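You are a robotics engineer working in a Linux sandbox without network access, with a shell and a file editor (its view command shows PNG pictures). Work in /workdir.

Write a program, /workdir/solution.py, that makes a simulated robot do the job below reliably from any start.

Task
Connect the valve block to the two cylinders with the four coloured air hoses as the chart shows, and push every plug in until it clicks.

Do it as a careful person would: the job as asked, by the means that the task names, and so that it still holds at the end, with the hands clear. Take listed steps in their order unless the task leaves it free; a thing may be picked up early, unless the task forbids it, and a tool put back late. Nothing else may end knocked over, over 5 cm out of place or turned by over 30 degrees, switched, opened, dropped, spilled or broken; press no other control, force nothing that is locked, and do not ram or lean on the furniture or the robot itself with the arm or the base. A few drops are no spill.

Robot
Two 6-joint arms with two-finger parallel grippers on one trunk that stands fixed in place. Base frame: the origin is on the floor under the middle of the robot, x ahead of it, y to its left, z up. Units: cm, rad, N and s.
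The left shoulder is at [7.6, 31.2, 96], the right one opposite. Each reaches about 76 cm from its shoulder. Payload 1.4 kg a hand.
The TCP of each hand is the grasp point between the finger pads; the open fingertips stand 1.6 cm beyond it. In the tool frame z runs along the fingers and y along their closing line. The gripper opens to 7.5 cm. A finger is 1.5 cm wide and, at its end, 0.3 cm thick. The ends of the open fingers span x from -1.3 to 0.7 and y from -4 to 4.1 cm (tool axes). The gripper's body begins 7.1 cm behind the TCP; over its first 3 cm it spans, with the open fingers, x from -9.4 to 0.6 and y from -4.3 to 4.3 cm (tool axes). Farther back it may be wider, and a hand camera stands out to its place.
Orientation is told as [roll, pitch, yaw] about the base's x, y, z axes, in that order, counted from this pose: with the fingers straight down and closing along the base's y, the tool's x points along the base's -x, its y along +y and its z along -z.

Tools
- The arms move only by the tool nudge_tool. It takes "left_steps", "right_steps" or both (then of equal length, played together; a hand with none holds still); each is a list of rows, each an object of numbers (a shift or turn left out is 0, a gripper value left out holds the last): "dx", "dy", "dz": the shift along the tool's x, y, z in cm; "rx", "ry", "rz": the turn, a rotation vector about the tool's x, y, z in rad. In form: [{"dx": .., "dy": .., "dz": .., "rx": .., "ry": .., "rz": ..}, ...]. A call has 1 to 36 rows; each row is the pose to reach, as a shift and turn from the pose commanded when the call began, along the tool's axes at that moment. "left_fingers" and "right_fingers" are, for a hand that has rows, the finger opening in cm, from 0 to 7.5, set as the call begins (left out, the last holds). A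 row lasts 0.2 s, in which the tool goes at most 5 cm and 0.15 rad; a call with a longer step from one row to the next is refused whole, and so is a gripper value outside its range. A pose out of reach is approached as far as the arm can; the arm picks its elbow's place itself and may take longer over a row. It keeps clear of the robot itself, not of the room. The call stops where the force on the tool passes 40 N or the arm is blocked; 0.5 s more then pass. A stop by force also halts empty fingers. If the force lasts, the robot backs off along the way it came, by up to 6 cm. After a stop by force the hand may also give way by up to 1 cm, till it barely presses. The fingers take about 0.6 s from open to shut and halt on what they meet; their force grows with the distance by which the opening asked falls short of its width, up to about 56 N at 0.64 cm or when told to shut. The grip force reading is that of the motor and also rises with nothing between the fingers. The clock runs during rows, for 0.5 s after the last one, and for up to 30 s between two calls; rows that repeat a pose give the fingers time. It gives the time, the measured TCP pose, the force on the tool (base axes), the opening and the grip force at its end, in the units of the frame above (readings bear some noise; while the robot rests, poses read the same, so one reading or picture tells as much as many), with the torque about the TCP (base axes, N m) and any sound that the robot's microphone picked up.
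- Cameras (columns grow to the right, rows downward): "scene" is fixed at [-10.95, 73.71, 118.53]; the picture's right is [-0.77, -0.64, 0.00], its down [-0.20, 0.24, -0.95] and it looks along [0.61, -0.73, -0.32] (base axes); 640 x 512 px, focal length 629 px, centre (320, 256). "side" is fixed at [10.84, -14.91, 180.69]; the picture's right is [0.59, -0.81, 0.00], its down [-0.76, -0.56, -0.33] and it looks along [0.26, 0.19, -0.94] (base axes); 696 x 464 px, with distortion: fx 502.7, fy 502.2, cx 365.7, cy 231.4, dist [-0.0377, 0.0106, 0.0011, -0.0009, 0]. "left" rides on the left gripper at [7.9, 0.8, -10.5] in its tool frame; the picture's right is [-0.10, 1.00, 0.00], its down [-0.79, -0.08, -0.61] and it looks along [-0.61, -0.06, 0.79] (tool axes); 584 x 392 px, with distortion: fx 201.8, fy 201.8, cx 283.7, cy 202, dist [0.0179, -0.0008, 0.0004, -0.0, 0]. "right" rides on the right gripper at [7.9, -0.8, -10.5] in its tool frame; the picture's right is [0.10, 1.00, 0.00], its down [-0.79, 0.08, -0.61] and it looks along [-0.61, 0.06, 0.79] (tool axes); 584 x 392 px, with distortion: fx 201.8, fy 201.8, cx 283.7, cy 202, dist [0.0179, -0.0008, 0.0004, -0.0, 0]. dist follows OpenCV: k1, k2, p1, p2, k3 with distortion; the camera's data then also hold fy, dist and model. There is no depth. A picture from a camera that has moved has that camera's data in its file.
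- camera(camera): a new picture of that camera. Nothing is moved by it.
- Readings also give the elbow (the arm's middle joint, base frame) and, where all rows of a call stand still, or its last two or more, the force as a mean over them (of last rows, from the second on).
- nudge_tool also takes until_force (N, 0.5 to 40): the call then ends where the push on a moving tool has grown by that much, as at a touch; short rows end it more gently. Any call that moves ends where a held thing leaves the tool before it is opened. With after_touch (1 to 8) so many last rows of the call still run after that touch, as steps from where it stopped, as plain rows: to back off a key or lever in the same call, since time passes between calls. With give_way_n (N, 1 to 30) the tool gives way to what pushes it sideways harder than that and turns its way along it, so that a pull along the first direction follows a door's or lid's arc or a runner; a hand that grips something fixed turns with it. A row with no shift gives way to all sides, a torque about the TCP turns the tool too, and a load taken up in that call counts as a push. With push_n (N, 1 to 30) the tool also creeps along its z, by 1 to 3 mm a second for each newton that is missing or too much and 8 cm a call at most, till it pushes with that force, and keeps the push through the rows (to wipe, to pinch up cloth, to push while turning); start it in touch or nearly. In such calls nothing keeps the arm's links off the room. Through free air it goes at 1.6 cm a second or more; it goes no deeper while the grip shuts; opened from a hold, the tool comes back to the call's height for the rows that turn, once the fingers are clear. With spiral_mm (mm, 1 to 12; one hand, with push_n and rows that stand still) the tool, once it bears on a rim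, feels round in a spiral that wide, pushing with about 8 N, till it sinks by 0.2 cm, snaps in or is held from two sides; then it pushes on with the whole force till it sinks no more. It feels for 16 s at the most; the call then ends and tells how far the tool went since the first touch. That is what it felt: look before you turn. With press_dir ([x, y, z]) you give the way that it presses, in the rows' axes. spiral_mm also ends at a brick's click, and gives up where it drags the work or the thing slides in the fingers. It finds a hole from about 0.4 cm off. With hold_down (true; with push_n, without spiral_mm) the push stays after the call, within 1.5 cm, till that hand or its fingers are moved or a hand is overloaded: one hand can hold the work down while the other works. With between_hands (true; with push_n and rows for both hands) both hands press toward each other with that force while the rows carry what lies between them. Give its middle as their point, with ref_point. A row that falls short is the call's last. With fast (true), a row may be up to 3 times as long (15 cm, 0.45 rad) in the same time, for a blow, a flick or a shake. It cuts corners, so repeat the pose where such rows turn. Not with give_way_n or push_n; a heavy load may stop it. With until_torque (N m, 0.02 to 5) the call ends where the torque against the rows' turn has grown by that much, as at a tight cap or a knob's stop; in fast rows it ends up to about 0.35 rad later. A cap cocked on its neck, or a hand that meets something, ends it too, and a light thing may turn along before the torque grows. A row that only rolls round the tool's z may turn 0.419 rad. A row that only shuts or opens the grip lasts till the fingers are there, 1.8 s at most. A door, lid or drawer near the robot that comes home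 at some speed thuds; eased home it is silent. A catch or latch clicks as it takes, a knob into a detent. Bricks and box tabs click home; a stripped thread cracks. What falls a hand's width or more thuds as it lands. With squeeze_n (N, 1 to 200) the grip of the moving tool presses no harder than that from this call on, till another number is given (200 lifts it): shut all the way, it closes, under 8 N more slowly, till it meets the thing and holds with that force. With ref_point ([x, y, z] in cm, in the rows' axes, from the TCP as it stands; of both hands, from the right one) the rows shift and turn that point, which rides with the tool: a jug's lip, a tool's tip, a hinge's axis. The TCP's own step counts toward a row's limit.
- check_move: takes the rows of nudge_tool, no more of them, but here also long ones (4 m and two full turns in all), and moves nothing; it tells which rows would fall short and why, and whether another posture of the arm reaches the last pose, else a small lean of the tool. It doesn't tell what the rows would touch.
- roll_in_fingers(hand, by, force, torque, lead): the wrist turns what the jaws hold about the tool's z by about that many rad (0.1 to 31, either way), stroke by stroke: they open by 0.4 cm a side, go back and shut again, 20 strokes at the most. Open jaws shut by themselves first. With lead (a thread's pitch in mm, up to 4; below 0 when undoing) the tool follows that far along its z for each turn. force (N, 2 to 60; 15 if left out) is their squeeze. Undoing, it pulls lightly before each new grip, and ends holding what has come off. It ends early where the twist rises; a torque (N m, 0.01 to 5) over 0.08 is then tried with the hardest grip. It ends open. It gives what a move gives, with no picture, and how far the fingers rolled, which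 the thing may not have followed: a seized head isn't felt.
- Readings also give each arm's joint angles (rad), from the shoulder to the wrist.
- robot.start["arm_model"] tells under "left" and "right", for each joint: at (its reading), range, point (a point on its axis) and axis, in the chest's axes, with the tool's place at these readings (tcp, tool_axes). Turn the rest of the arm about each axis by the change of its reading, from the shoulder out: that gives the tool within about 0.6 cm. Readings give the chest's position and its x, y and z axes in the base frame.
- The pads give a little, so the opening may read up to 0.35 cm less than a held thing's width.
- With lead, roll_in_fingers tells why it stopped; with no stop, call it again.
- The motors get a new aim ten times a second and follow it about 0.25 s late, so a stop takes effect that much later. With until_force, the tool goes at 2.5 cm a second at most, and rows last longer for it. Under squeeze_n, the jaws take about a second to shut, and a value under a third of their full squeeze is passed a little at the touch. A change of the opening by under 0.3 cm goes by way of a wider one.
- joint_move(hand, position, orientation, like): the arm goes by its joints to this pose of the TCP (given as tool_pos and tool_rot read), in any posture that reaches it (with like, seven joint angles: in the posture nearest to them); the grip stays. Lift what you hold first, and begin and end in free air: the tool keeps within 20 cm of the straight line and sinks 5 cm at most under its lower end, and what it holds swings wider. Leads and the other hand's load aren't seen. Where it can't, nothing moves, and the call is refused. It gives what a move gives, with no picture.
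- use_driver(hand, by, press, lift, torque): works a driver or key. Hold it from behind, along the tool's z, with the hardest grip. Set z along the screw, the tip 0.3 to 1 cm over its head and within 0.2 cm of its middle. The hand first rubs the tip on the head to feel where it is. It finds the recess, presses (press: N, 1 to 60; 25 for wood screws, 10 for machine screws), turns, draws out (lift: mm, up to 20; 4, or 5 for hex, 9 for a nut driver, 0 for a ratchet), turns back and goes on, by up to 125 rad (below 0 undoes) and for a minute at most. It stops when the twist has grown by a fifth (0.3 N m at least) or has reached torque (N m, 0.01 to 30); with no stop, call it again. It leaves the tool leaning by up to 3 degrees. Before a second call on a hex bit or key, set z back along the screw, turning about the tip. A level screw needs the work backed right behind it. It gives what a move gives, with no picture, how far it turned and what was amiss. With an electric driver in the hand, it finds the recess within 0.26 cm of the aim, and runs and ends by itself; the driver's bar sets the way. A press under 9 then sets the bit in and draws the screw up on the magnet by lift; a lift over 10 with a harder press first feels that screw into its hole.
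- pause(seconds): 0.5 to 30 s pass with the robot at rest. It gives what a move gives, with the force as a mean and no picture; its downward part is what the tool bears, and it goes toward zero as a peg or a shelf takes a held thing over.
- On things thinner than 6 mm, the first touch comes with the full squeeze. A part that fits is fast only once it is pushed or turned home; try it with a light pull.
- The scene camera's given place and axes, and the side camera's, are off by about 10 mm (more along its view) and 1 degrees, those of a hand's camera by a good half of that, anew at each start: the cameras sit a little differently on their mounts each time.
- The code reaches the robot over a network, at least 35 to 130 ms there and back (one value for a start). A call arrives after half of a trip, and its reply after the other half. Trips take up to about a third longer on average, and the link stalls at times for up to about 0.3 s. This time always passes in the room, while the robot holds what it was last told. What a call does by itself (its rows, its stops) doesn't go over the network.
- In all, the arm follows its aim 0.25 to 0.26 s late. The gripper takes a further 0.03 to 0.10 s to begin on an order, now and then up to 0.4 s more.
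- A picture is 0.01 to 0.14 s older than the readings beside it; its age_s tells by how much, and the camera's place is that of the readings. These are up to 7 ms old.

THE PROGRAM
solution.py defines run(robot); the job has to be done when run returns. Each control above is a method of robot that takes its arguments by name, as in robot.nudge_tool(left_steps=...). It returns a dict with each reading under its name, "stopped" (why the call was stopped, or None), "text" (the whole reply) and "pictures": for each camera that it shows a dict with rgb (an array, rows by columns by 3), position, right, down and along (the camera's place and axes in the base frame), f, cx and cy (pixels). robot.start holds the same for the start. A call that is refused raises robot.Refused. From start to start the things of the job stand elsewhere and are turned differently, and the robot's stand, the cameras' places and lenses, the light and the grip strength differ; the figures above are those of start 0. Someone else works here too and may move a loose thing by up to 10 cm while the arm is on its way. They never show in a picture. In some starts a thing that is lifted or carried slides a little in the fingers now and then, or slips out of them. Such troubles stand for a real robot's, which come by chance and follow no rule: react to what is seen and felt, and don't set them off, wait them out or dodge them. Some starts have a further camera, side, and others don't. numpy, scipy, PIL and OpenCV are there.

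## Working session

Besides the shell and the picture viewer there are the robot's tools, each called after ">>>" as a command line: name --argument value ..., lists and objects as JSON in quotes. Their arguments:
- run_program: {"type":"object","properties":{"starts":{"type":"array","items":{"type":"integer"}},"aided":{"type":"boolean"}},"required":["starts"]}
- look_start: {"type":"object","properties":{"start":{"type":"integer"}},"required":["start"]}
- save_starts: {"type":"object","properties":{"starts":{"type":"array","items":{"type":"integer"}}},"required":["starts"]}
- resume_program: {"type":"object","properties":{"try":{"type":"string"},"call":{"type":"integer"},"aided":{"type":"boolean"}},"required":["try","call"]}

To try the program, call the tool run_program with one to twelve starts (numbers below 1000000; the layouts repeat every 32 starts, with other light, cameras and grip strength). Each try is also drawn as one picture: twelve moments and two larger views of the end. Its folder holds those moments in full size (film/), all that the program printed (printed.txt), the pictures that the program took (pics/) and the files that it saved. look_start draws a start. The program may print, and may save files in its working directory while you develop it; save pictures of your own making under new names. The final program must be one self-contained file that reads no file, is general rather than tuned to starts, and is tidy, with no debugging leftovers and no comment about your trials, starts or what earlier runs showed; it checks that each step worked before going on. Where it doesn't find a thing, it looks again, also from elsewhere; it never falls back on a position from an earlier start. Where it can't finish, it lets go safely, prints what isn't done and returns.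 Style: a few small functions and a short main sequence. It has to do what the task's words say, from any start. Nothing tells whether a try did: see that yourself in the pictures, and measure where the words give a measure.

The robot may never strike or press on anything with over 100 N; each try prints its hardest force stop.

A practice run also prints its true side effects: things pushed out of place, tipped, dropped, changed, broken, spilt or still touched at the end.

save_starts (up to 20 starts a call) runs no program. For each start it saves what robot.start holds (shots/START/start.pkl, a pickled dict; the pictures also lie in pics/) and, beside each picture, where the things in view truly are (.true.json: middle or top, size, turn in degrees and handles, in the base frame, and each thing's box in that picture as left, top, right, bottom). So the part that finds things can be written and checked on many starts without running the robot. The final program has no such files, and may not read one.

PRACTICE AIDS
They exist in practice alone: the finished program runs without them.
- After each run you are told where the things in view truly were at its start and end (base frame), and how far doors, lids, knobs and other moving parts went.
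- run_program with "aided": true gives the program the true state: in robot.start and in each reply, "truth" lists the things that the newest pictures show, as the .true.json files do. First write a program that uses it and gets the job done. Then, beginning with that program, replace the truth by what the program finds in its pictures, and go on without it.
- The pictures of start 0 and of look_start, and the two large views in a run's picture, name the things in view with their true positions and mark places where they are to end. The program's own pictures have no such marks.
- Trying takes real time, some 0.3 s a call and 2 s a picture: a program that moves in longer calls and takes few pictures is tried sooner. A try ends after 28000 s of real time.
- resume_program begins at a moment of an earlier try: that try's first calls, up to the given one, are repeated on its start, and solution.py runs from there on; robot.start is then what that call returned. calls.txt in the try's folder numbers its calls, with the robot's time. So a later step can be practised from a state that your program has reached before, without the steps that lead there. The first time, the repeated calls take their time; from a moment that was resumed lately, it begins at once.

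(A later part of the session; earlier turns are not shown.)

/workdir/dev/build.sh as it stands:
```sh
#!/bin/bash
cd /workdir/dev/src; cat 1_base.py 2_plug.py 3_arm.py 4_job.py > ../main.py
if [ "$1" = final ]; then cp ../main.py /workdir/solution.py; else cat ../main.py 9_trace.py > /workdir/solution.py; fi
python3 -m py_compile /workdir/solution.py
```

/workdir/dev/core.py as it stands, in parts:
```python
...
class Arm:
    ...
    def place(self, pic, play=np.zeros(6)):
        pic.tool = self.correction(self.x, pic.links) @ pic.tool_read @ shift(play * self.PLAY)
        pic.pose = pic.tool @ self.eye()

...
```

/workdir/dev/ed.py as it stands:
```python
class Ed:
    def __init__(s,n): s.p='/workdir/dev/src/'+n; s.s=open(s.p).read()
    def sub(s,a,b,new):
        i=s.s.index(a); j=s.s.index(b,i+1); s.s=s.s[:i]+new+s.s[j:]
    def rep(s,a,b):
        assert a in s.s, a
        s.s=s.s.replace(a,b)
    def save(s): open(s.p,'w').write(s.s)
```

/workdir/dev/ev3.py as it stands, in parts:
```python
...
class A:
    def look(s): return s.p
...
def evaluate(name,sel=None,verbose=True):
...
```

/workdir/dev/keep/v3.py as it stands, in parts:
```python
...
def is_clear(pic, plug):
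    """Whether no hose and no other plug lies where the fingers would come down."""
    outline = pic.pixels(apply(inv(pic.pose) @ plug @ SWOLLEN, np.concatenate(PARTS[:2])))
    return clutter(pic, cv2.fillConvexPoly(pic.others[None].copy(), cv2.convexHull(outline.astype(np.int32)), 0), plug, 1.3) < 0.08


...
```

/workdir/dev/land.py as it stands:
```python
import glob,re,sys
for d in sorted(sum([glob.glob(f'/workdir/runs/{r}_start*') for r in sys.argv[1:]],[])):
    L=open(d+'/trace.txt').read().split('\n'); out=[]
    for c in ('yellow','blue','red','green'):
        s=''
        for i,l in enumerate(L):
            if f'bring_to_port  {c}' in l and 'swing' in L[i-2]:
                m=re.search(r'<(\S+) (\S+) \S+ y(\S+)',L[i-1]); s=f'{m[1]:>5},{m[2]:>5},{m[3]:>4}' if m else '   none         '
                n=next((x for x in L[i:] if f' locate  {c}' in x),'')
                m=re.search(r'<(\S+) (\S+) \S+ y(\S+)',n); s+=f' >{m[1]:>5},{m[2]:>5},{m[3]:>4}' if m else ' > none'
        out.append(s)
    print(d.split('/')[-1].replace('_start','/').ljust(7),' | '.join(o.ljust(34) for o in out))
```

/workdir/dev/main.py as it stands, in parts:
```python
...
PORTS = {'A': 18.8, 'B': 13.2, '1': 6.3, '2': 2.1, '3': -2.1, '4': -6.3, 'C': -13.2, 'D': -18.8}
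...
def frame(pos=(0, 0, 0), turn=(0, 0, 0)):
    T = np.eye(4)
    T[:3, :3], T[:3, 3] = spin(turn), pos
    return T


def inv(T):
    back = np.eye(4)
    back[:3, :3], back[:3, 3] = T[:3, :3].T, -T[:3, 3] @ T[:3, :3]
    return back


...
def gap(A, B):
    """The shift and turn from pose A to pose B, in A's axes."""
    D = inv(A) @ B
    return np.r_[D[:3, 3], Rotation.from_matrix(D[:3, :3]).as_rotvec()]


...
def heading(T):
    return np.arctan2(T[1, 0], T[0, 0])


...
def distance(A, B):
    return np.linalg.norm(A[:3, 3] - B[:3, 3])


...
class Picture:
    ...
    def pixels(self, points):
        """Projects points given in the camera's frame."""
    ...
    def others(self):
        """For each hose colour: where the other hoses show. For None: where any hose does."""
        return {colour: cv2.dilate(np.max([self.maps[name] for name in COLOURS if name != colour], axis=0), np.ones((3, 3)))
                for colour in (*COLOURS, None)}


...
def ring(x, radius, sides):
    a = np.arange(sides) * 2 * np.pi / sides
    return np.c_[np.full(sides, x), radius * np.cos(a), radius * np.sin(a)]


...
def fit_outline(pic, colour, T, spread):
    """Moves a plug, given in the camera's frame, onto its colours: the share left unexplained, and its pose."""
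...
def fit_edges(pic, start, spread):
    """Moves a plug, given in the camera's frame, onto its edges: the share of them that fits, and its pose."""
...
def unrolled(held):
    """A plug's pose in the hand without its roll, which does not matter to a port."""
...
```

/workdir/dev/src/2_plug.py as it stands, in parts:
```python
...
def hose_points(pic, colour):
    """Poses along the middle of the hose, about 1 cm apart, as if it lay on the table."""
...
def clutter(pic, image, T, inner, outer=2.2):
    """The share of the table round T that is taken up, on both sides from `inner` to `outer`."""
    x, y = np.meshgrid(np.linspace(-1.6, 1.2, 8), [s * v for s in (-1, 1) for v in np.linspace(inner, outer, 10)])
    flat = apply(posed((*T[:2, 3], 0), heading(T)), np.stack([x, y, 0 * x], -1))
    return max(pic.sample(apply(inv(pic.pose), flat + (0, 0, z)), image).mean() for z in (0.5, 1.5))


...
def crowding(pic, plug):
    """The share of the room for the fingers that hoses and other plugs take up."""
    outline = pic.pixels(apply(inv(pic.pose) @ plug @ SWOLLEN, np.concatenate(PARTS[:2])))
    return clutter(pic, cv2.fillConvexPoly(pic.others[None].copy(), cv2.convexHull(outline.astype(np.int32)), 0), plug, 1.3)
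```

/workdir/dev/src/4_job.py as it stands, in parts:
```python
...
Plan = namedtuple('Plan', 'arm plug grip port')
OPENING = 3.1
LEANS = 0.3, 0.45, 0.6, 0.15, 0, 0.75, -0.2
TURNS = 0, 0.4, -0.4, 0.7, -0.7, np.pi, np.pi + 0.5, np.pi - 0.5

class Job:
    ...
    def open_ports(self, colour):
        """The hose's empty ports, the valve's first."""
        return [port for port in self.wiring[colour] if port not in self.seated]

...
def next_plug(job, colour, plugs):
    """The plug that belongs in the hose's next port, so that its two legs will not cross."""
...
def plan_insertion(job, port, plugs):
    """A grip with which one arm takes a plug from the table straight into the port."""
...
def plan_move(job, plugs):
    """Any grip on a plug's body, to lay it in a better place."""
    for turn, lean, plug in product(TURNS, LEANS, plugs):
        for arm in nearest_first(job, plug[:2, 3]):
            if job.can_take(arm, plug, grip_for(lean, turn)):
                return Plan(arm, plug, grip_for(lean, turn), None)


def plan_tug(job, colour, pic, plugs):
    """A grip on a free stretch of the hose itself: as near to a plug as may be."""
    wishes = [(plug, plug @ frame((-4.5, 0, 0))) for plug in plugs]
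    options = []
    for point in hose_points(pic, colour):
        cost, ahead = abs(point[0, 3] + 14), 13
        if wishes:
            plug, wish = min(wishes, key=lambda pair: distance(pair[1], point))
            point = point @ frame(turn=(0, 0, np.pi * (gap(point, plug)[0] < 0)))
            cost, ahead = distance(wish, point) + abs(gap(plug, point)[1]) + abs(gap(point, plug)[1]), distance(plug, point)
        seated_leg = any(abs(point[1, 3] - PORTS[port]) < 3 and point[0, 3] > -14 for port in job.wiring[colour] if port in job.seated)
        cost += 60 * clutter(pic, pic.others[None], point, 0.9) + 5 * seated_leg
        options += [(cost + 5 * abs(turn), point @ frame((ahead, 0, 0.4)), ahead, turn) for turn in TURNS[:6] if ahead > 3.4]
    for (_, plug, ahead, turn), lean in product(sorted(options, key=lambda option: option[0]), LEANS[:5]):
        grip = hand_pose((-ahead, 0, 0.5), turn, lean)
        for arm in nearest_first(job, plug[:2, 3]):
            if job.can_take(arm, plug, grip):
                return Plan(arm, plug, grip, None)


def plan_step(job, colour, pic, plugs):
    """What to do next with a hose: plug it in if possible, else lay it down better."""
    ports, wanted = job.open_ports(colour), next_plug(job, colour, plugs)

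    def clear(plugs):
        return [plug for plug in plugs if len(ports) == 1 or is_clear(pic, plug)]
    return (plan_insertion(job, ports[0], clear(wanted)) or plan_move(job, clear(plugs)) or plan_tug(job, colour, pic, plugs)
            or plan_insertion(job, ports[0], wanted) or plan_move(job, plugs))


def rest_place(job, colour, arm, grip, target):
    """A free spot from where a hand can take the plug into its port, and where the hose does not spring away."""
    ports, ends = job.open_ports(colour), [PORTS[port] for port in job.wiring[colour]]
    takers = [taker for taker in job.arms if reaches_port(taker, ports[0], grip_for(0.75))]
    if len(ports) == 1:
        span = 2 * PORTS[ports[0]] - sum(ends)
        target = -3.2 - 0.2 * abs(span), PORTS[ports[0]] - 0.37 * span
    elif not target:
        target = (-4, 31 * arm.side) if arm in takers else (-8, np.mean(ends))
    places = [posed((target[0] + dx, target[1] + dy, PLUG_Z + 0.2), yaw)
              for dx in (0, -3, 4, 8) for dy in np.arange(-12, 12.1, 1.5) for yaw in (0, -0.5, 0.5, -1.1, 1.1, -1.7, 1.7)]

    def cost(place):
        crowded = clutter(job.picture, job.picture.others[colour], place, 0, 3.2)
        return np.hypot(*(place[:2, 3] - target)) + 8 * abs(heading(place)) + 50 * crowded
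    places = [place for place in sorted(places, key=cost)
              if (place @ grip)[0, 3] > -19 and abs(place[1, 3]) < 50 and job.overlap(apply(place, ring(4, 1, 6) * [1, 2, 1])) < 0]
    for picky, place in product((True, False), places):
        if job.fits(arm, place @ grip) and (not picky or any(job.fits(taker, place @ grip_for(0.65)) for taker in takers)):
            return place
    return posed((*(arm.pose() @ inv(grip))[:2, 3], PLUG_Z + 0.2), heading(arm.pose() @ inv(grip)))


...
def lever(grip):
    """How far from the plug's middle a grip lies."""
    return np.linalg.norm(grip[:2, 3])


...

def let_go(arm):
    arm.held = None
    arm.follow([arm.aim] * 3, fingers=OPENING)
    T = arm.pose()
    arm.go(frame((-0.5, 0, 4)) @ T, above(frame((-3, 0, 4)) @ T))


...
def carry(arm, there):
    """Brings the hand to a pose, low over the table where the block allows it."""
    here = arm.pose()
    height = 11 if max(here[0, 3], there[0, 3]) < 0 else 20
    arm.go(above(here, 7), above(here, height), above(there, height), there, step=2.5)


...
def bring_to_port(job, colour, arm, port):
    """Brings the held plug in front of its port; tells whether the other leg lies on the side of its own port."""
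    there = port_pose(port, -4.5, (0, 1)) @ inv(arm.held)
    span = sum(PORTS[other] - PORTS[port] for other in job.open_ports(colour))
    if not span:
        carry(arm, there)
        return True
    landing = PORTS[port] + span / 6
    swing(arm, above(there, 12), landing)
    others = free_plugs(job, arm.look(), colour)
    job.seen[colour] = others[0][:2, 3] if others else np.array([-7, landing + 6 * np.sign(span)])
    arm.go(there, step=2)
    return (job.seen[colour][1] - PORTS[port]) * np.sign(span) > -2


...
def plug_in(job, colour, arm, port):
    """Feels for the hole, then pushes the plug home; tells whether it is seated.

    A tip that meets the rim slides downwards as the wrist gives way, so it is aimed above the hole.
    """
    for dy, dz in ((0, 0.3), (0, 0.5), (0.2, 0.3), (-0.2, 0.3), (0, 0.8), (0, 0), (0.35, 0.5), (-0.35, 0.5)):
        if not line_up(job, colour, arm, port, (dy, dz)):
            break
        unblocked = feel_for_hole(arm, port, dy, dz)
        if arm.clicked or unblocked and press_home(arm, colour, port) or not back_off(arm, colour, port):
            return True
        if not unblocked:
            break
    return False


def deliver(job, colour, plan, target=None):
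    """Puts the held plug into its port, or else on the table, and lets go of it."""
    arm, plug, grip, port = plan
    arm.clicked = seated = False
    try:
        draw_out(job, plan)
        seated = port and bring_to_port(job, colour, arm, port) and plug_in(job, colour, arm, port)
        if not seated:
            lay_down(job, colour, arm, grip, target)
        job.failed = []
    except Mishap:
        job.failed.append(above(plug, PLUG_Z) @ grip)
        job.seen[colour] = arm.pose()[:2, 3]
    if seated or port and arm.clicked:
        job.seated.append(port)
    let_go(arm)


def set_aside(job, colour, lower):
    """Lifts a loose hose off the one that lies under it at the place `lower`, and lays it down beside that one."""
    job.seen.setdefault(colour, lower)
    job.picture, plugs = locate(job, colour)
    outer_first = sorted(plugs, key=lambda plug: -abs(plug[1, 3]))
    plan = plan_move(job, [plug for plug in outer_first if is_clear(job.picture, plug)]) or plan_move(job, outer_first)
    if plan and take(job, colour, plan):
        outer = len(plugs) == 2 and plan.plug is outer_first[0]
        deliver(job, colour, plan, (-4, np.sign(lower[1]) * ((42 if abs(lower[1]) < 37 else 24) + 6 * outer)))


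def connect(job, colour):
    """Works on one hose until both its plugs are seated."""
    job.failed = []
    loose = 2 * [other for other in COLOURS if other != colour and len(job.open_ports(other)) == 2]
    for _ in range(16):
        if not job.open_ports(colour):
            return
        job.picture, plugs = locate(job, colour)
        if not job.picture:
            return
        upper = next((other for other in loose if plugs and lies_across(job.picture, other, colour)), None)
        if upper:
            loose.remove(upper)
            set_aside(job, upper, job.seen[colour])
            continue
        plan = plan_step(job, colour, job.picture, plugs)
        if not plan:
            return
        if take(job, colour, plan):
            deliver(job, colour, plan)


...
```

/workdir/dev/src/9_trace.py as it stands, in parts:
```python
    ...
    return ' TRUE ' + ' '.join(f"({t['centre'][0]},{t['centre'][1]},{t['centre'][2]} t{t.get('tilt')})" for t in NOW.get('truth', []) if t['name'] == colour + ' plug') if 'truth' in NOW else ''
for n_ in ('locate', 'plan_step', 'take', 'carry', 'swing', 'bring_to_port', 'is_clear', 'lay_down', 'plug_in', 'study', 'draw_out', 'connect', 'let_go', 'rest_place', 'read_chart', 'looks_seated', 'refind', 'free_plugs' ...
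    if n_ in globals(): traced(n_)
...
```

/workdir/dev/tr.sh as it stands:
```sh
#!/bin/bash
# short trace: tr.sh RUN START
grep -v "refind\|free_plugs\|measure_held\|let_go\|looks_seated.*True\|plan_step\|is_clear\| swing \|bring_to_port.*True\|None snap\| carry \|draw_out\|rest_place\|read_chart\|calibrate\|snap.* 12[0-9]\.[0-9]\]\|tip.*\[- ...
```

```bash
cd /workdir/dev; cat > q.py <<'E'
from ev3 import *
import main
def edges(rings):
    def plug_edges():
        rear, boot = ring(-1.2, 1.022, 6), ring(-1.2, 0.465, 20)
        hexes=[rear]+[ring(x,r,6) for x,r in rings]
        starts=np.concatenate(hexes+[rear]); runs=np.concatenate([np.roll(h,1,axis=0)-h for h in hexes]+[[(2.4,0,0)]*6])
        points = np.concatenate([starts + t * runs for t in (0.2, 0.4, 0.6, 0.8)] + [boot])
        return points, np.concatenate([runs] * 4 + [np.cross((1, 0, 0), boot)])
    return plug_edges
def mk(sp,sp2):
    def measure_held(arm, colour, fresh=False):
        pic, eye = arm.look(), arm.eye()
        if fresh: arm.held = unrolled(np.diag([1, 0, 1, 1]) @ arm.held)
        fixed, start = np.array([0.7, 0.15, 0.5, 0.1, sp, 0.008]), inv(eye) @ arm.held
        score, T = fit_edges(pic, start, fixed)
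        if fresh or score < 0.33 or np.linalg.norm(pic.pixels(T[:3, 3]) - pic.pixels(start[:3, 3])) > 2:
            _, start = fit_outline(pic, colour, start, np.array([0.7, 0.15, 0.5, 0.1, 0.002 if fresh else sp2, 0.002]))
            score, T = max([(score, T)] + [fit_edges(pic, start @ frame(turn=(roll, 0, 0)), fixed) for roll in (0, np.pi / 6)], key=lambda fit: fit[0])
        if score > 0.27:
            arm.held = unrolled(eye @ T)
            return pic
    return measure_held
for name,rings,sp in (('none',[],0.04),('nut',[(1.8,0.925)],0.04),('both',[(1.8,0.925),(1.2,1.022)],0.04)):
    main.plug_edges=edges(rings); main.measure_held=mk(sp,0.15); evaluate(name)
E
time python3 q.py
```

```text
none lost 0 median [ 0.18 -0.01  0.04  0.42 -0.06] p50 [0.21 0.04 0.1  1.38 0.27] p90 [0.56 0.09 0.25 3.4  0.79] p98 [0.88 0.21 0.52 5.86 3.24] z>.2 119 x>.4 149 pitch>2.5 148
   ((22, 16), 23) [2 3 3] z [0.1 0.2 0.2]
   ((22, 16), 83) [2 3 4] z [0.1 0.2 0.2]
   ((22, 26), 23) [0 2 3 4 4 5 5] z [-0.   0.1  0.1  0.2  0.3  0.3  0.2]
   ((22, 26), 52) [3 3 4] z [0.1 0.1 0.1]
   ((22, 26), 60) [-2 -2 -3] z [-0.  -0.1 -0.2]
   ((22, 26), 77) [3 4 3] z [0.2 0.3 0.3]
   ((22, 26), 128) [2 3 3 7] z [-0.   0.1  0.1  0.3]
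   ((22, 3), 59) [-1  0  1  1 -2 -3 -3] z [ 0.2  0.1  0.1  0.2 -0.  -0.1 -0.1]
   ((22, 3), 93) [3 4 4] z [0.2 0.2 0.2]
   ((22, 6), 55) [2 3 4 3 3 4 4] z [0.1 0.2 0.2 0.2 0.2 0.2 0.2]
   ((23, 16), 122) [0 2 3] z [0.  0.  0.1]
   ((23, 23), 69) [3 4 2 3 3 4 3 3 4 5 4 4 5] z [0.1 0.2 0.  0.2 0.2 0.2 0.2 0.2 0.2 0.2 0.2 0.3 0.2]
   ((23, 23), 188) [ 3 -2 -2] z [ 0.3 -0.1 -0.2]
   ((23, 6), 68) [2 3 3] z [0.1 0.1 0.1]
   ((23, 6), 85) [2 2 4] z [0.1 0.1 0.2]
   ((28, 23), 53) [2 2 4] z [0.1 0.1 0.2]
   ((28, 23), 70) [2 2 3] z [0.1 0.1 0.1]
   ((28, 23), 95) [-5 -5 -6 -7  1  2  2  1  2  2  3  3  3] z [-0.5 -0.5 -0.5 -0.6 -0.   0.1  0.1  0.   0.1  0.1  0.1  0.3  0.2]
   ((28, 23), 148) [-4 -4 -3 -2  5  6  6  6  5  6  6  7  6] z [-0.3 -0.3 -0.2 -0.1  0.5  0.5  0.5  0.5  0.5  0.4  0.4  0.6  0.5]
   ((28, 3), 65) [ 0 -3 -1 -2 -3 -5 -5] z [-0.1 -0.1  0.2  0.1  0.  -0.3 -0.3]
   ((28, 3), 95) [3 2 4] z [0.2 0.1 0.2]
   ((28, 6), 79) [2 4 4 5] z [0.1 0.2 0.2 0.3]
   ((28, 6), 88) [-5 -3 -3] z [-0.2 -0.1 -0.1]
   ((30, 0), 60) [-3 -2 -1] z [-0.1 -0.1 -0.2]
   ((30, 0), 77) [2 2 4] z [-0.   0.1  0.2]
   ((30, 0), 85) [3 2 1] z [0.2 0.1 0.2]
   ((30, 12), 31) [-2 -3 -3] z [-0.1  0.  -0.1]
   ((30, 12), 52) [-1 -1  3] z [-0.  -0.1  0. ]
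   ((30, 14), 79) [1 2 3] z [0.  0.1 0.2]
   ((30, 15), 70) [3 4 5 6] z [0.1 0.1 0.3 0.3]
   ((30, 15), 146) [-5 -6 -6 -8 -9 -8 -5 -6 -7 -7 -7 -6 -5] z [-0.5 -0.5 -0.5 -0.7 -0.7 -0.8 -0.6 -0.6 -0.6 -0.6 -0.6 -0.5 -0.4]
   ((30, 18), 68) [3 3 4] z [0.2 0.1 0.2]
   ((30, 28), 90) [1 2 3] z [0.  0.1 0.3]
   ((30, 29), 23) [2 3 2] z [0.1 0.2 0.1]
   ((30, 29), 31) [1 3 1 2] z [0.2 0.2 0.1 0.2]
   ((30, 5), 48) [-3 -4 -3] z [-0.1 -0.1 -0.2]
   ((30, 8), 57) [3 4 5] z [0.2 0.2 0.2]
   ((30, 8), 65) [-2 -3 -3] z [0.1 0.1 0.1]
   ((30, 8), 74) [3 4 5] z [0.1 0.2 0.3]
   ((30, 9), 74) [2 2 3] z [0.1 0.  0.1]
nut lost 0 median [ 0.16 -0.01  0.12  1.53 -0.04] p50 [0.23 0.04 0.06 0.54 0.55] p90 [0.57 0.11 0.22 2.54 1.26] p98 [0.83 0.21 0.6  6.85 3.22] z>.2 75 x>.4 154 pitch>2.5 72
   ((22, 26), 23) [2 3 2 3 4 3 2] z [ 0.2  0.1 -0.1  0.2  0.3  0.2  0. ]
   ((22, 26), 69) [2 5 2] z [0.1 0.2 0. ]
   ((22, 26), 128) [3 3 2 6] z [ 0.1  0.  -0.   0.3]
   ((23, 21), 72) [1 4 1] z [0.1 0.4 0.2]
   ((23, 23), 69) [ 1  4  3  5  5  5  5  5  2  2  2 -1  3] z [ 0.   0.2  0.2  0.3  0.4  0.3  0.3  0.4  0.1  0.1  0.1 -0.1  0.1]
   ((23, 23), 89) [3 4 4] z [0.1 0.2 0.3]
   ((23, 23), 188) [-2 -3 -2] z [-0.1 -0.1 -0.1]
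   ((23, 6), 76) [5 4 1] z [0.3 0.3 0. ]
   ((28, 23), 95) [-5 -5 -6 -7  1  2  2  1  2  2  3  3  3] z [-0.5 -0.5 -0.5 -0.6 -0.   0.1  0.1  0.   0.1  0.1  0.1  0.3  0.2]
   ((28, 23), 148) [-4 -4 -3 -2  5  6  6  6  5  6  6  7  6] z [-0.3 -0.3 -0.2 -0.1  0.5  0.5  0.5  0.5  0.5  0.4  0.4  0.6  0.5]
   ((28, 3), 53) [4] z [0.3]
   ((30, 12), 52) [-3 -4  3] z [-0.1 -0.2  0. ]
   ((30, 12), 69) [2 6 6] z [0.1 0.4 0.3]
   ((30, 14), 40) [2 3 2] z [0.1 0.2 0. ]
   ((30, 14), 87) [2 4 4 5 4 2 2 2 2 2 6 7 3] z [0.  0.3 0.4 0.4 0.4 0.2 0.1 0.1 0.1 0.1 0.5 0.6 0.2]
   ((30, 15), 70) [-9  4  2  3] z [-0.4  0.1 -0.  -0. ]
   ((30, 15), 146) [-5 -6 -6 -8 -9 -8 -5 -6 -7 -7 -7 -6 -5] z [-0.5 -0.5 -0.5 -0.7 -0.7 -0.8 -0.6 -0.6 -0.6 -0.6 -0.6 -0.5 -0.4]
   ((30, 2), 76) [2 3 5] z [0.2 0.4 0.6]
   ((30, 28), 23) [2 5 1] z [0.2 0.4 0. ]
   ((30, 28), 73) [3 1 4] z [0.3 0.1 0.5]
   ((30, 29), 62) [3 5 5 4] z [0.1 0.3 0.2 0.1]
both lost 0 median [ 0.11 -0.01  0.16  1.81 -0.05] p50 [0.23 0.05 0.06 0.64 0.7 ] p90 [0.54 0.12 0.2  2.49 1.39] p98 [0.82 0.2  0.4  4.96 2.31] z>.2 72 x>.4 139 pitch>2.5 67
   ((22, 26), 23) [2 3 2 3 3 3 2] z [0.2 0.1 0.  0.2 0.2 0.2 0. ]
   ((22, 26), 52) [2 3 5] z [0.1 0.2 0.2]
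   ((22, 26), 69) [2 3 4] z [0.1 0.1 0.1]
   ((22, 26), 128) [3 1 4 5] z [ 0.1 -0.1  0.2  0.2]
   ((22, 3), 93) [2 0 3] z [ 0.1 -0.1  0.1]
   ((22, 6), 23) [3 5 5] z [0.2 0.3 0.2]
   ((22, 6), 55) [2 2 4 2 2 2 4] z [0.1 0.1 0.2 0.1 0.1 0.1 0.2]
   ((22, 6), 75) [ 0  0  2 -2 -2 -3 -3 -4 -3 -3  0 -1 -1] z [ 0.1  0.1  0.1 -0.2 -0.  -0.2 -0.4 -0.1 -0.2 -0.   0.2  0.1 -0.1]
   ((22, 6), 113) [4 3 4 4 2 4 3] z [0.4 0.3 0.3 0.3 0.3 0.3 0.2]
   ((22, 6), 137) [0 2 4] z [-0.2  0.1  0.2]
   ((23, 16), 104) [2 2 3 2] z [0.1 0.2 0.2 0.2]
   ((23, 21), 47) [2 3 4] z [0.  0.2 0.2]
   ((23, 21), 64) [1 2 4] z [-0.   0.   0.2]
   ((23, 21), 72) [1 4 1] z [0.1 0.4 0.2]
   ((23, 23), 30) [3 3 4] z [0.2 0.2 0.2]
   ((23, 23), 52) [2 3 4] z [0.1 0.2 0.2]
   ((23, 23), 69) [ 1  1  2  0  1  4  4 -1  0  3  3  5  4] z [ 0.  -0.1  0.1 -0.   0.1  0.2  0.2 -0.1 -0.1  0.1  0.2  0.4  0.2]
   ((23, 23), 89) [3 5 4] z [0.2 0.3 0.3]
   ((23, 23), 188) [ 1 -2 -3] z [ 0.1 -0.1 -0.2]
   ((23, 6), 23) [3 5 5] z [0.2 0.3 0.2]
   ((23, 6), 46) [2 2 4 4 0 2 1 3] z [ 0.1  0.1  0.3  0.2 -0.1  0.  -0.   0.2]
   ((23, 6), 68) [3 3 4] z [0.2 0.2 0.2]
   ((23, 6), 76) [4 3 3] z [0.2 0.2 0.2]
   ((23, 6), 85) [2 2 4] z [0.1 0.  0.2]
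   ((28, 16), 74) [1 1 5] z [-0.   0.   0.3]
   ((28, 23), 53) [2 3 4] z [0.1 0.3 0.2]
   ((28, 23), 70) [2 3 4] z [0.1 0.2 0.2]
   ((28, 23), 78) [3 3 3] z [0.3 0.2 0.2]
   ((28, 23), 95) [-6 -6 -6 -6  1  2  2  2  1  2  3  3  3] z [-0.5 -0.6 -0.4 -0.6  0.   0.1  0.1  0.1  0.1  0.1  0.1  0.3  0.2]
   ((28, 23), 148) [0 0 0 1 6 7 7 7 7 7 6 7 6] z [0.  0.  0.  0.1 0.5 0.6 0.6 0.6 0.6 0.5 0.4 0.6 0.5]
   ((28, 3), 31) [2 2 3] z [0.2 0.2 0.3]
   ((28, 3), 53) [-9] z [-0.3]
   ((28, 3), 86) [4 4 4] z [0.5 0.4 0.4]
   ((28, 6), 23) [4 4 4] z [0.3 0.2 0.1]
   ((28, 6), 45) [2 2 3] z [0.1 0.1 0.2]
   ((28, 6), 62) [2 2 4] z [0.1 0.  0.2]
   ((28, 6), 79) [0 2 4 4] z [-0.1  0.   0.2  0.2]
   ((30, 0), 77) [2 3 4] z [0.  0.1 0.3]
   ((30, 0), 98) [2 4 3] z [0.1 0.3 0.3]
   ((30, 12), 23) [3 4 2] z [0.2 0.2 0.1]
   ((30, 12), 52) [-4 -4  4] z [-0.1 -0.2  0.2]
   ((30, 12), 77) [3 2 4] z [0.2 0.2 0.4]
   ((30, 14), 40) [2 1 3] z [0.1 0.1 0.2]
   ((30, 14), 62) [1 0 3] z [ 0.1 -0.1  0.2]
   ((30, 14), 87) [2 4 2 2 4 3 2 2 2 2 2 2 3] z [0.1 0.2 0.2 0.2 0.3 0.2 0.1 0.1 0.1 0.1 0.2 0.1 0.2]
   ((30, 15), 70) [3 4 2 3] z [ 0.1  0.2 -0.  -0. ]
   ((30, 15), 146) [2 4 6 3 5 6 6 3 3 2 5 2 3] z [0.2 0.3 0.5 0.2 0.4 0.4 0.4 0.2 0.2 0.2 0.4 0.2 0.2]
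   ((30, 18), 68) [2 3 4] z [0.1 0.1 0.2]
   ((30, 18), 85) [1 1 3] z [-0.1  0.   0.2]
   ((30, 18), 93) [5 3 2] z [0.5 0.4 0.2]
   ((30, 28), 23) [2 4 3] z [0.2 0.3 0.2]
   ((30, 28), 73) [4 2 5] z [0.4 0.1 0.5]
   ((30, 29), 62) [2 5 6 6] z [0.  0.2 0.2 0.2]
   ((30, 5), 40) [-3 -3 -4] z [-0.2 -0.3 -0.3]
   ((30, 8), 57) [2 4 5] z [0.1 0.3 0.2]
   ((30, 8), 74) [2 1 4] z [0.1 0.  0.2]
   ((30, 8), 91) [2 3 3] z [0.1 0.3 0.2]
   ((30, 8), 99) [3 4 3] z [0.2 0.3 0.3]
   ((30, 9), 74) [2 0 4] z [ 0.1 -0.1  0.2]
real	2m11.443s
user	4m14.830s
sys	0m3.769s
```

```bash
cd /workdir; cat > dev/appr.py <<'E'
import glob,re,sys
from collections import Counter
C=Counter(); long=[]
for d in sorted(sum([glob.glob(f'/workdir/runs/{r}_start*') for r in sys.argv[1:]],[])):
    n=0
    for l in open(d+'/trace.txt'):
        if 'push from' in l and ' F 5 ' in l: n+=1
        m=re.search(r' plug_in  (\w+) (\w+) (\w) -> (\w+)',l)
        if m:
            C[n,m[4]]+=1
            if n>2: long.append((d.split('/')[-1].replace('_start','/'),m[3],n,m[4]))
            n=0
        if 'MISHAP' in l: n=0
print(sorted(C.items())); print(long)
E
python3 dev/appr.py 022 023 028 030
```

```text
[((0, 'False'), 6), ((1, 'True'), 177), ((2, 'True'), 7), ((3, 'True'), 1), ((4, 'True'), 1), ((7, 'True'), 1), ((8, 'False'), 3), ((8, 'True'), 1)]
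[('022/6', 'A', 8, 'False'), ('023/23', '1', 4, 'True'), ('028/23', 'C', 8, 'False'), ('028/23', 'C', 8, 'False'), ('030/14', 'C', 7, 'True'), ('030/15', '3', 3, 'True'), ('030/15', 'C', 8, 'True')]
```

```bash
cd /workdir/dev; python3 - <<'E'
from ed import Ed
e=Ed('4_job.py')
e.sub("def plan_step","def rest_place",'''def plan_step(job, colour, plugs, attempt):
    """What to do next with a hose: plug it in if possible, else lay it down better.

    Each attempt puts up with a little more of the other hoses beside the plug.
    """
    ports, wanted = job.open_ports(colour), next_plug(job, colour, plugs)
    for limit in 0.03 * attempt + np.array([0.08, 0.2]):
        def clear(plugs):
            return [plug for plug in plugs if len(ports) == 1 or crowding(job.picture, plug) < limit]
        plan = plan_insertion(job, ports[0], clear(wanted)) or plan_move(job, clear(plugs))
        if plan:
            return plan
    return plan_tug(job, colour, plugs) or plan_insertion(job, ports[0], wanted) or plan_move(job, plugs)


''')
e.rep("def plan_tug(job, colour, pic, plugs):","def plan_tug(job, colour, plugs):")
e.rep("    options = []\n    for point in hose_points(pic, colour):","    pic, options = job.picture, []\n    for point in hose_points(pic, colour):")
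e.rep("plan_step(job, colour, job.picture, plugs)","plan_step(job, colour, plugs, attempt)")
e.rep("for _ in range(16):","for attempt in range(16):")
e.rep("if is_clear(job.picture, plug)]","if crowding(job.picture, plug) < 0.08]")
e.rep('''        crowded = clutter(job.picture, job.picture.others[colour], place, 0, 3.2)
        return np.hypot(*(place[:2, 3] - target)) + 8 * abs(heading(place)) + 50 * crowded
''','''        under, beside = (clutter(job.picture, job.picture.others[colour], place, *band) for band in ((0, 3.2), (3.2, 9)))
        return np.hypot(*(place[:2, 3] - target)) + 8 * abs(heading(place)) + 60 * under + 80 * beside * (abs(target[1]) > 22)
''')
e.rep("    height = 11 if max(here[0, 3], there[0, 3]) < 0 else 20\n","    height = 20 if max(here[0, 3], there[0, 3]) > 0 else 11 if distance(here, there) > 10 else 7\n")
e.rep("    landing = PORTS[port] + span / 6\n","    landing = PORTS[port] + np.clip(span, -12.5, 12.5) - DANGLE * np.sign(span)\n")
e.rep("np.array([-7, landing + 6 * np.sign(span)])","np.array([-7, landing + DANGLE * np.sign(span)])")
e.rep("OPENING = 3.1\n","OPENING = 3.1\nDANGLE = 9  # how far to the side the other plug of a lifted hose comes down\n")
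e.rep("((0, 0.3), (0, 0.5), (0.2, 0.3), (-0.2, 0.3), (0, 0.8), (0, 0), (0.35, 0.5), (-0.35, 0.5))","((0, 0.3), (0, 0.55), (0, -0.1), (0.25, 0.3), (-0.25, 0.3))")
e.rep("        job.failed = []\n    except","        job.failed = job.failed + [plug @ grip] if lever(grip) > 1.5 else []\n    except")
e.sub("    fixed, start = np.array","def let_go",'''    spread, start = np.array([0.7, 0.15, 0.5, 0.1, 0.008, 0.008]), inv(eye) @ arm.held
    score, T = fit_edges(pic, start, spread)
    if fresh or score < 0.33 or np.linalg.norm(pic.pixels(T[:3, 3]) - pic.pixels(start[:3, 3])) > 2:
        slid, tipped = (fit_outline(pic, colour, start, np.r_[spread[:4], tilt, 0.002])[1] for tilt in (0.002, 0.15))
        start = slid if fresh or abs(gap(start, tipped)[4]) < 0.12 else tipped
        fits = [fit_edges(pic, start @ frame(turn=(roll, 0, 0)), spread) for roll in (0, np.pi / 6)]
        score, T = max([(score, T)] + fits, key=lambda fit: fit[0])
    if score > 0.27 and np.linalg.norm((eye @ T)[:3, 3]) < 2.8:
        arm.held = unrolled(eye @ T)
        return pic


''')
e.save()
e=Ed('9_trace.py'); e.rep("'is_clear'","'crowding'"); e.save()
E
sed -i 's/is_clear/crowding/' tr.sh; ./build.sh; cat > q.py <<'E'
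from ev3 import *
evaluate('dead')
E
python3 q.py
```

```text
dead lost 0 median [ 0.2  -0.01 -0.02 -0.02 -0.01] p50 [0.2  0.04 0.07 0.35 0.22] p90 [0.56 0.09 0.22 1.92 0.62] p98 [0.82 0.16 0.45 4.99 2.82] z>.2 75 x>.4 152 pitch>2.5 49
   ((22, 26), 128) [0 0 0 4] z [-0.2 -0.1 -0.2  0.1]
   ((22, 6), 155) [3 3 3 3] z [0.1 0.2 0.1 0.1]
   ((23, 23), 188) [ 7 -3 -2] z [ 0.5 -0.1 -0.1]
   ((28, 23), 95) [-2 -3 -3 -4  3  5  4  4  4  4  5  5  5] z [-0.3 -0.3 -0.2 -0.4  0.2  0.3  0.3  0.2  0.2  0.2  0.2  0.3  0.3]
   ((28, 23), 148) [-5 -5 -5 -4  2  3  4  4  4  4  4  5  4] z [-0.3 -0.3 -0.3 -0.2  0.3  0.3  0.3  0.3  0.4  0.3  0.3  0.4  0.4]
   ((30, 15), 146) [-5 -6 -5 -6 -6 -5 -5 -5 -6 -6 -6 -6 -7] z [-0.5 -0.5 -0.5 -0.5 -0.6 -0.6 -0.6 -0.5 -0.5 -0.5 -0.5 -0.5 -0.5]
   ((30, 29), 88) [3 2 2 3] z [0.2 0.3 0.2 0.3]
```

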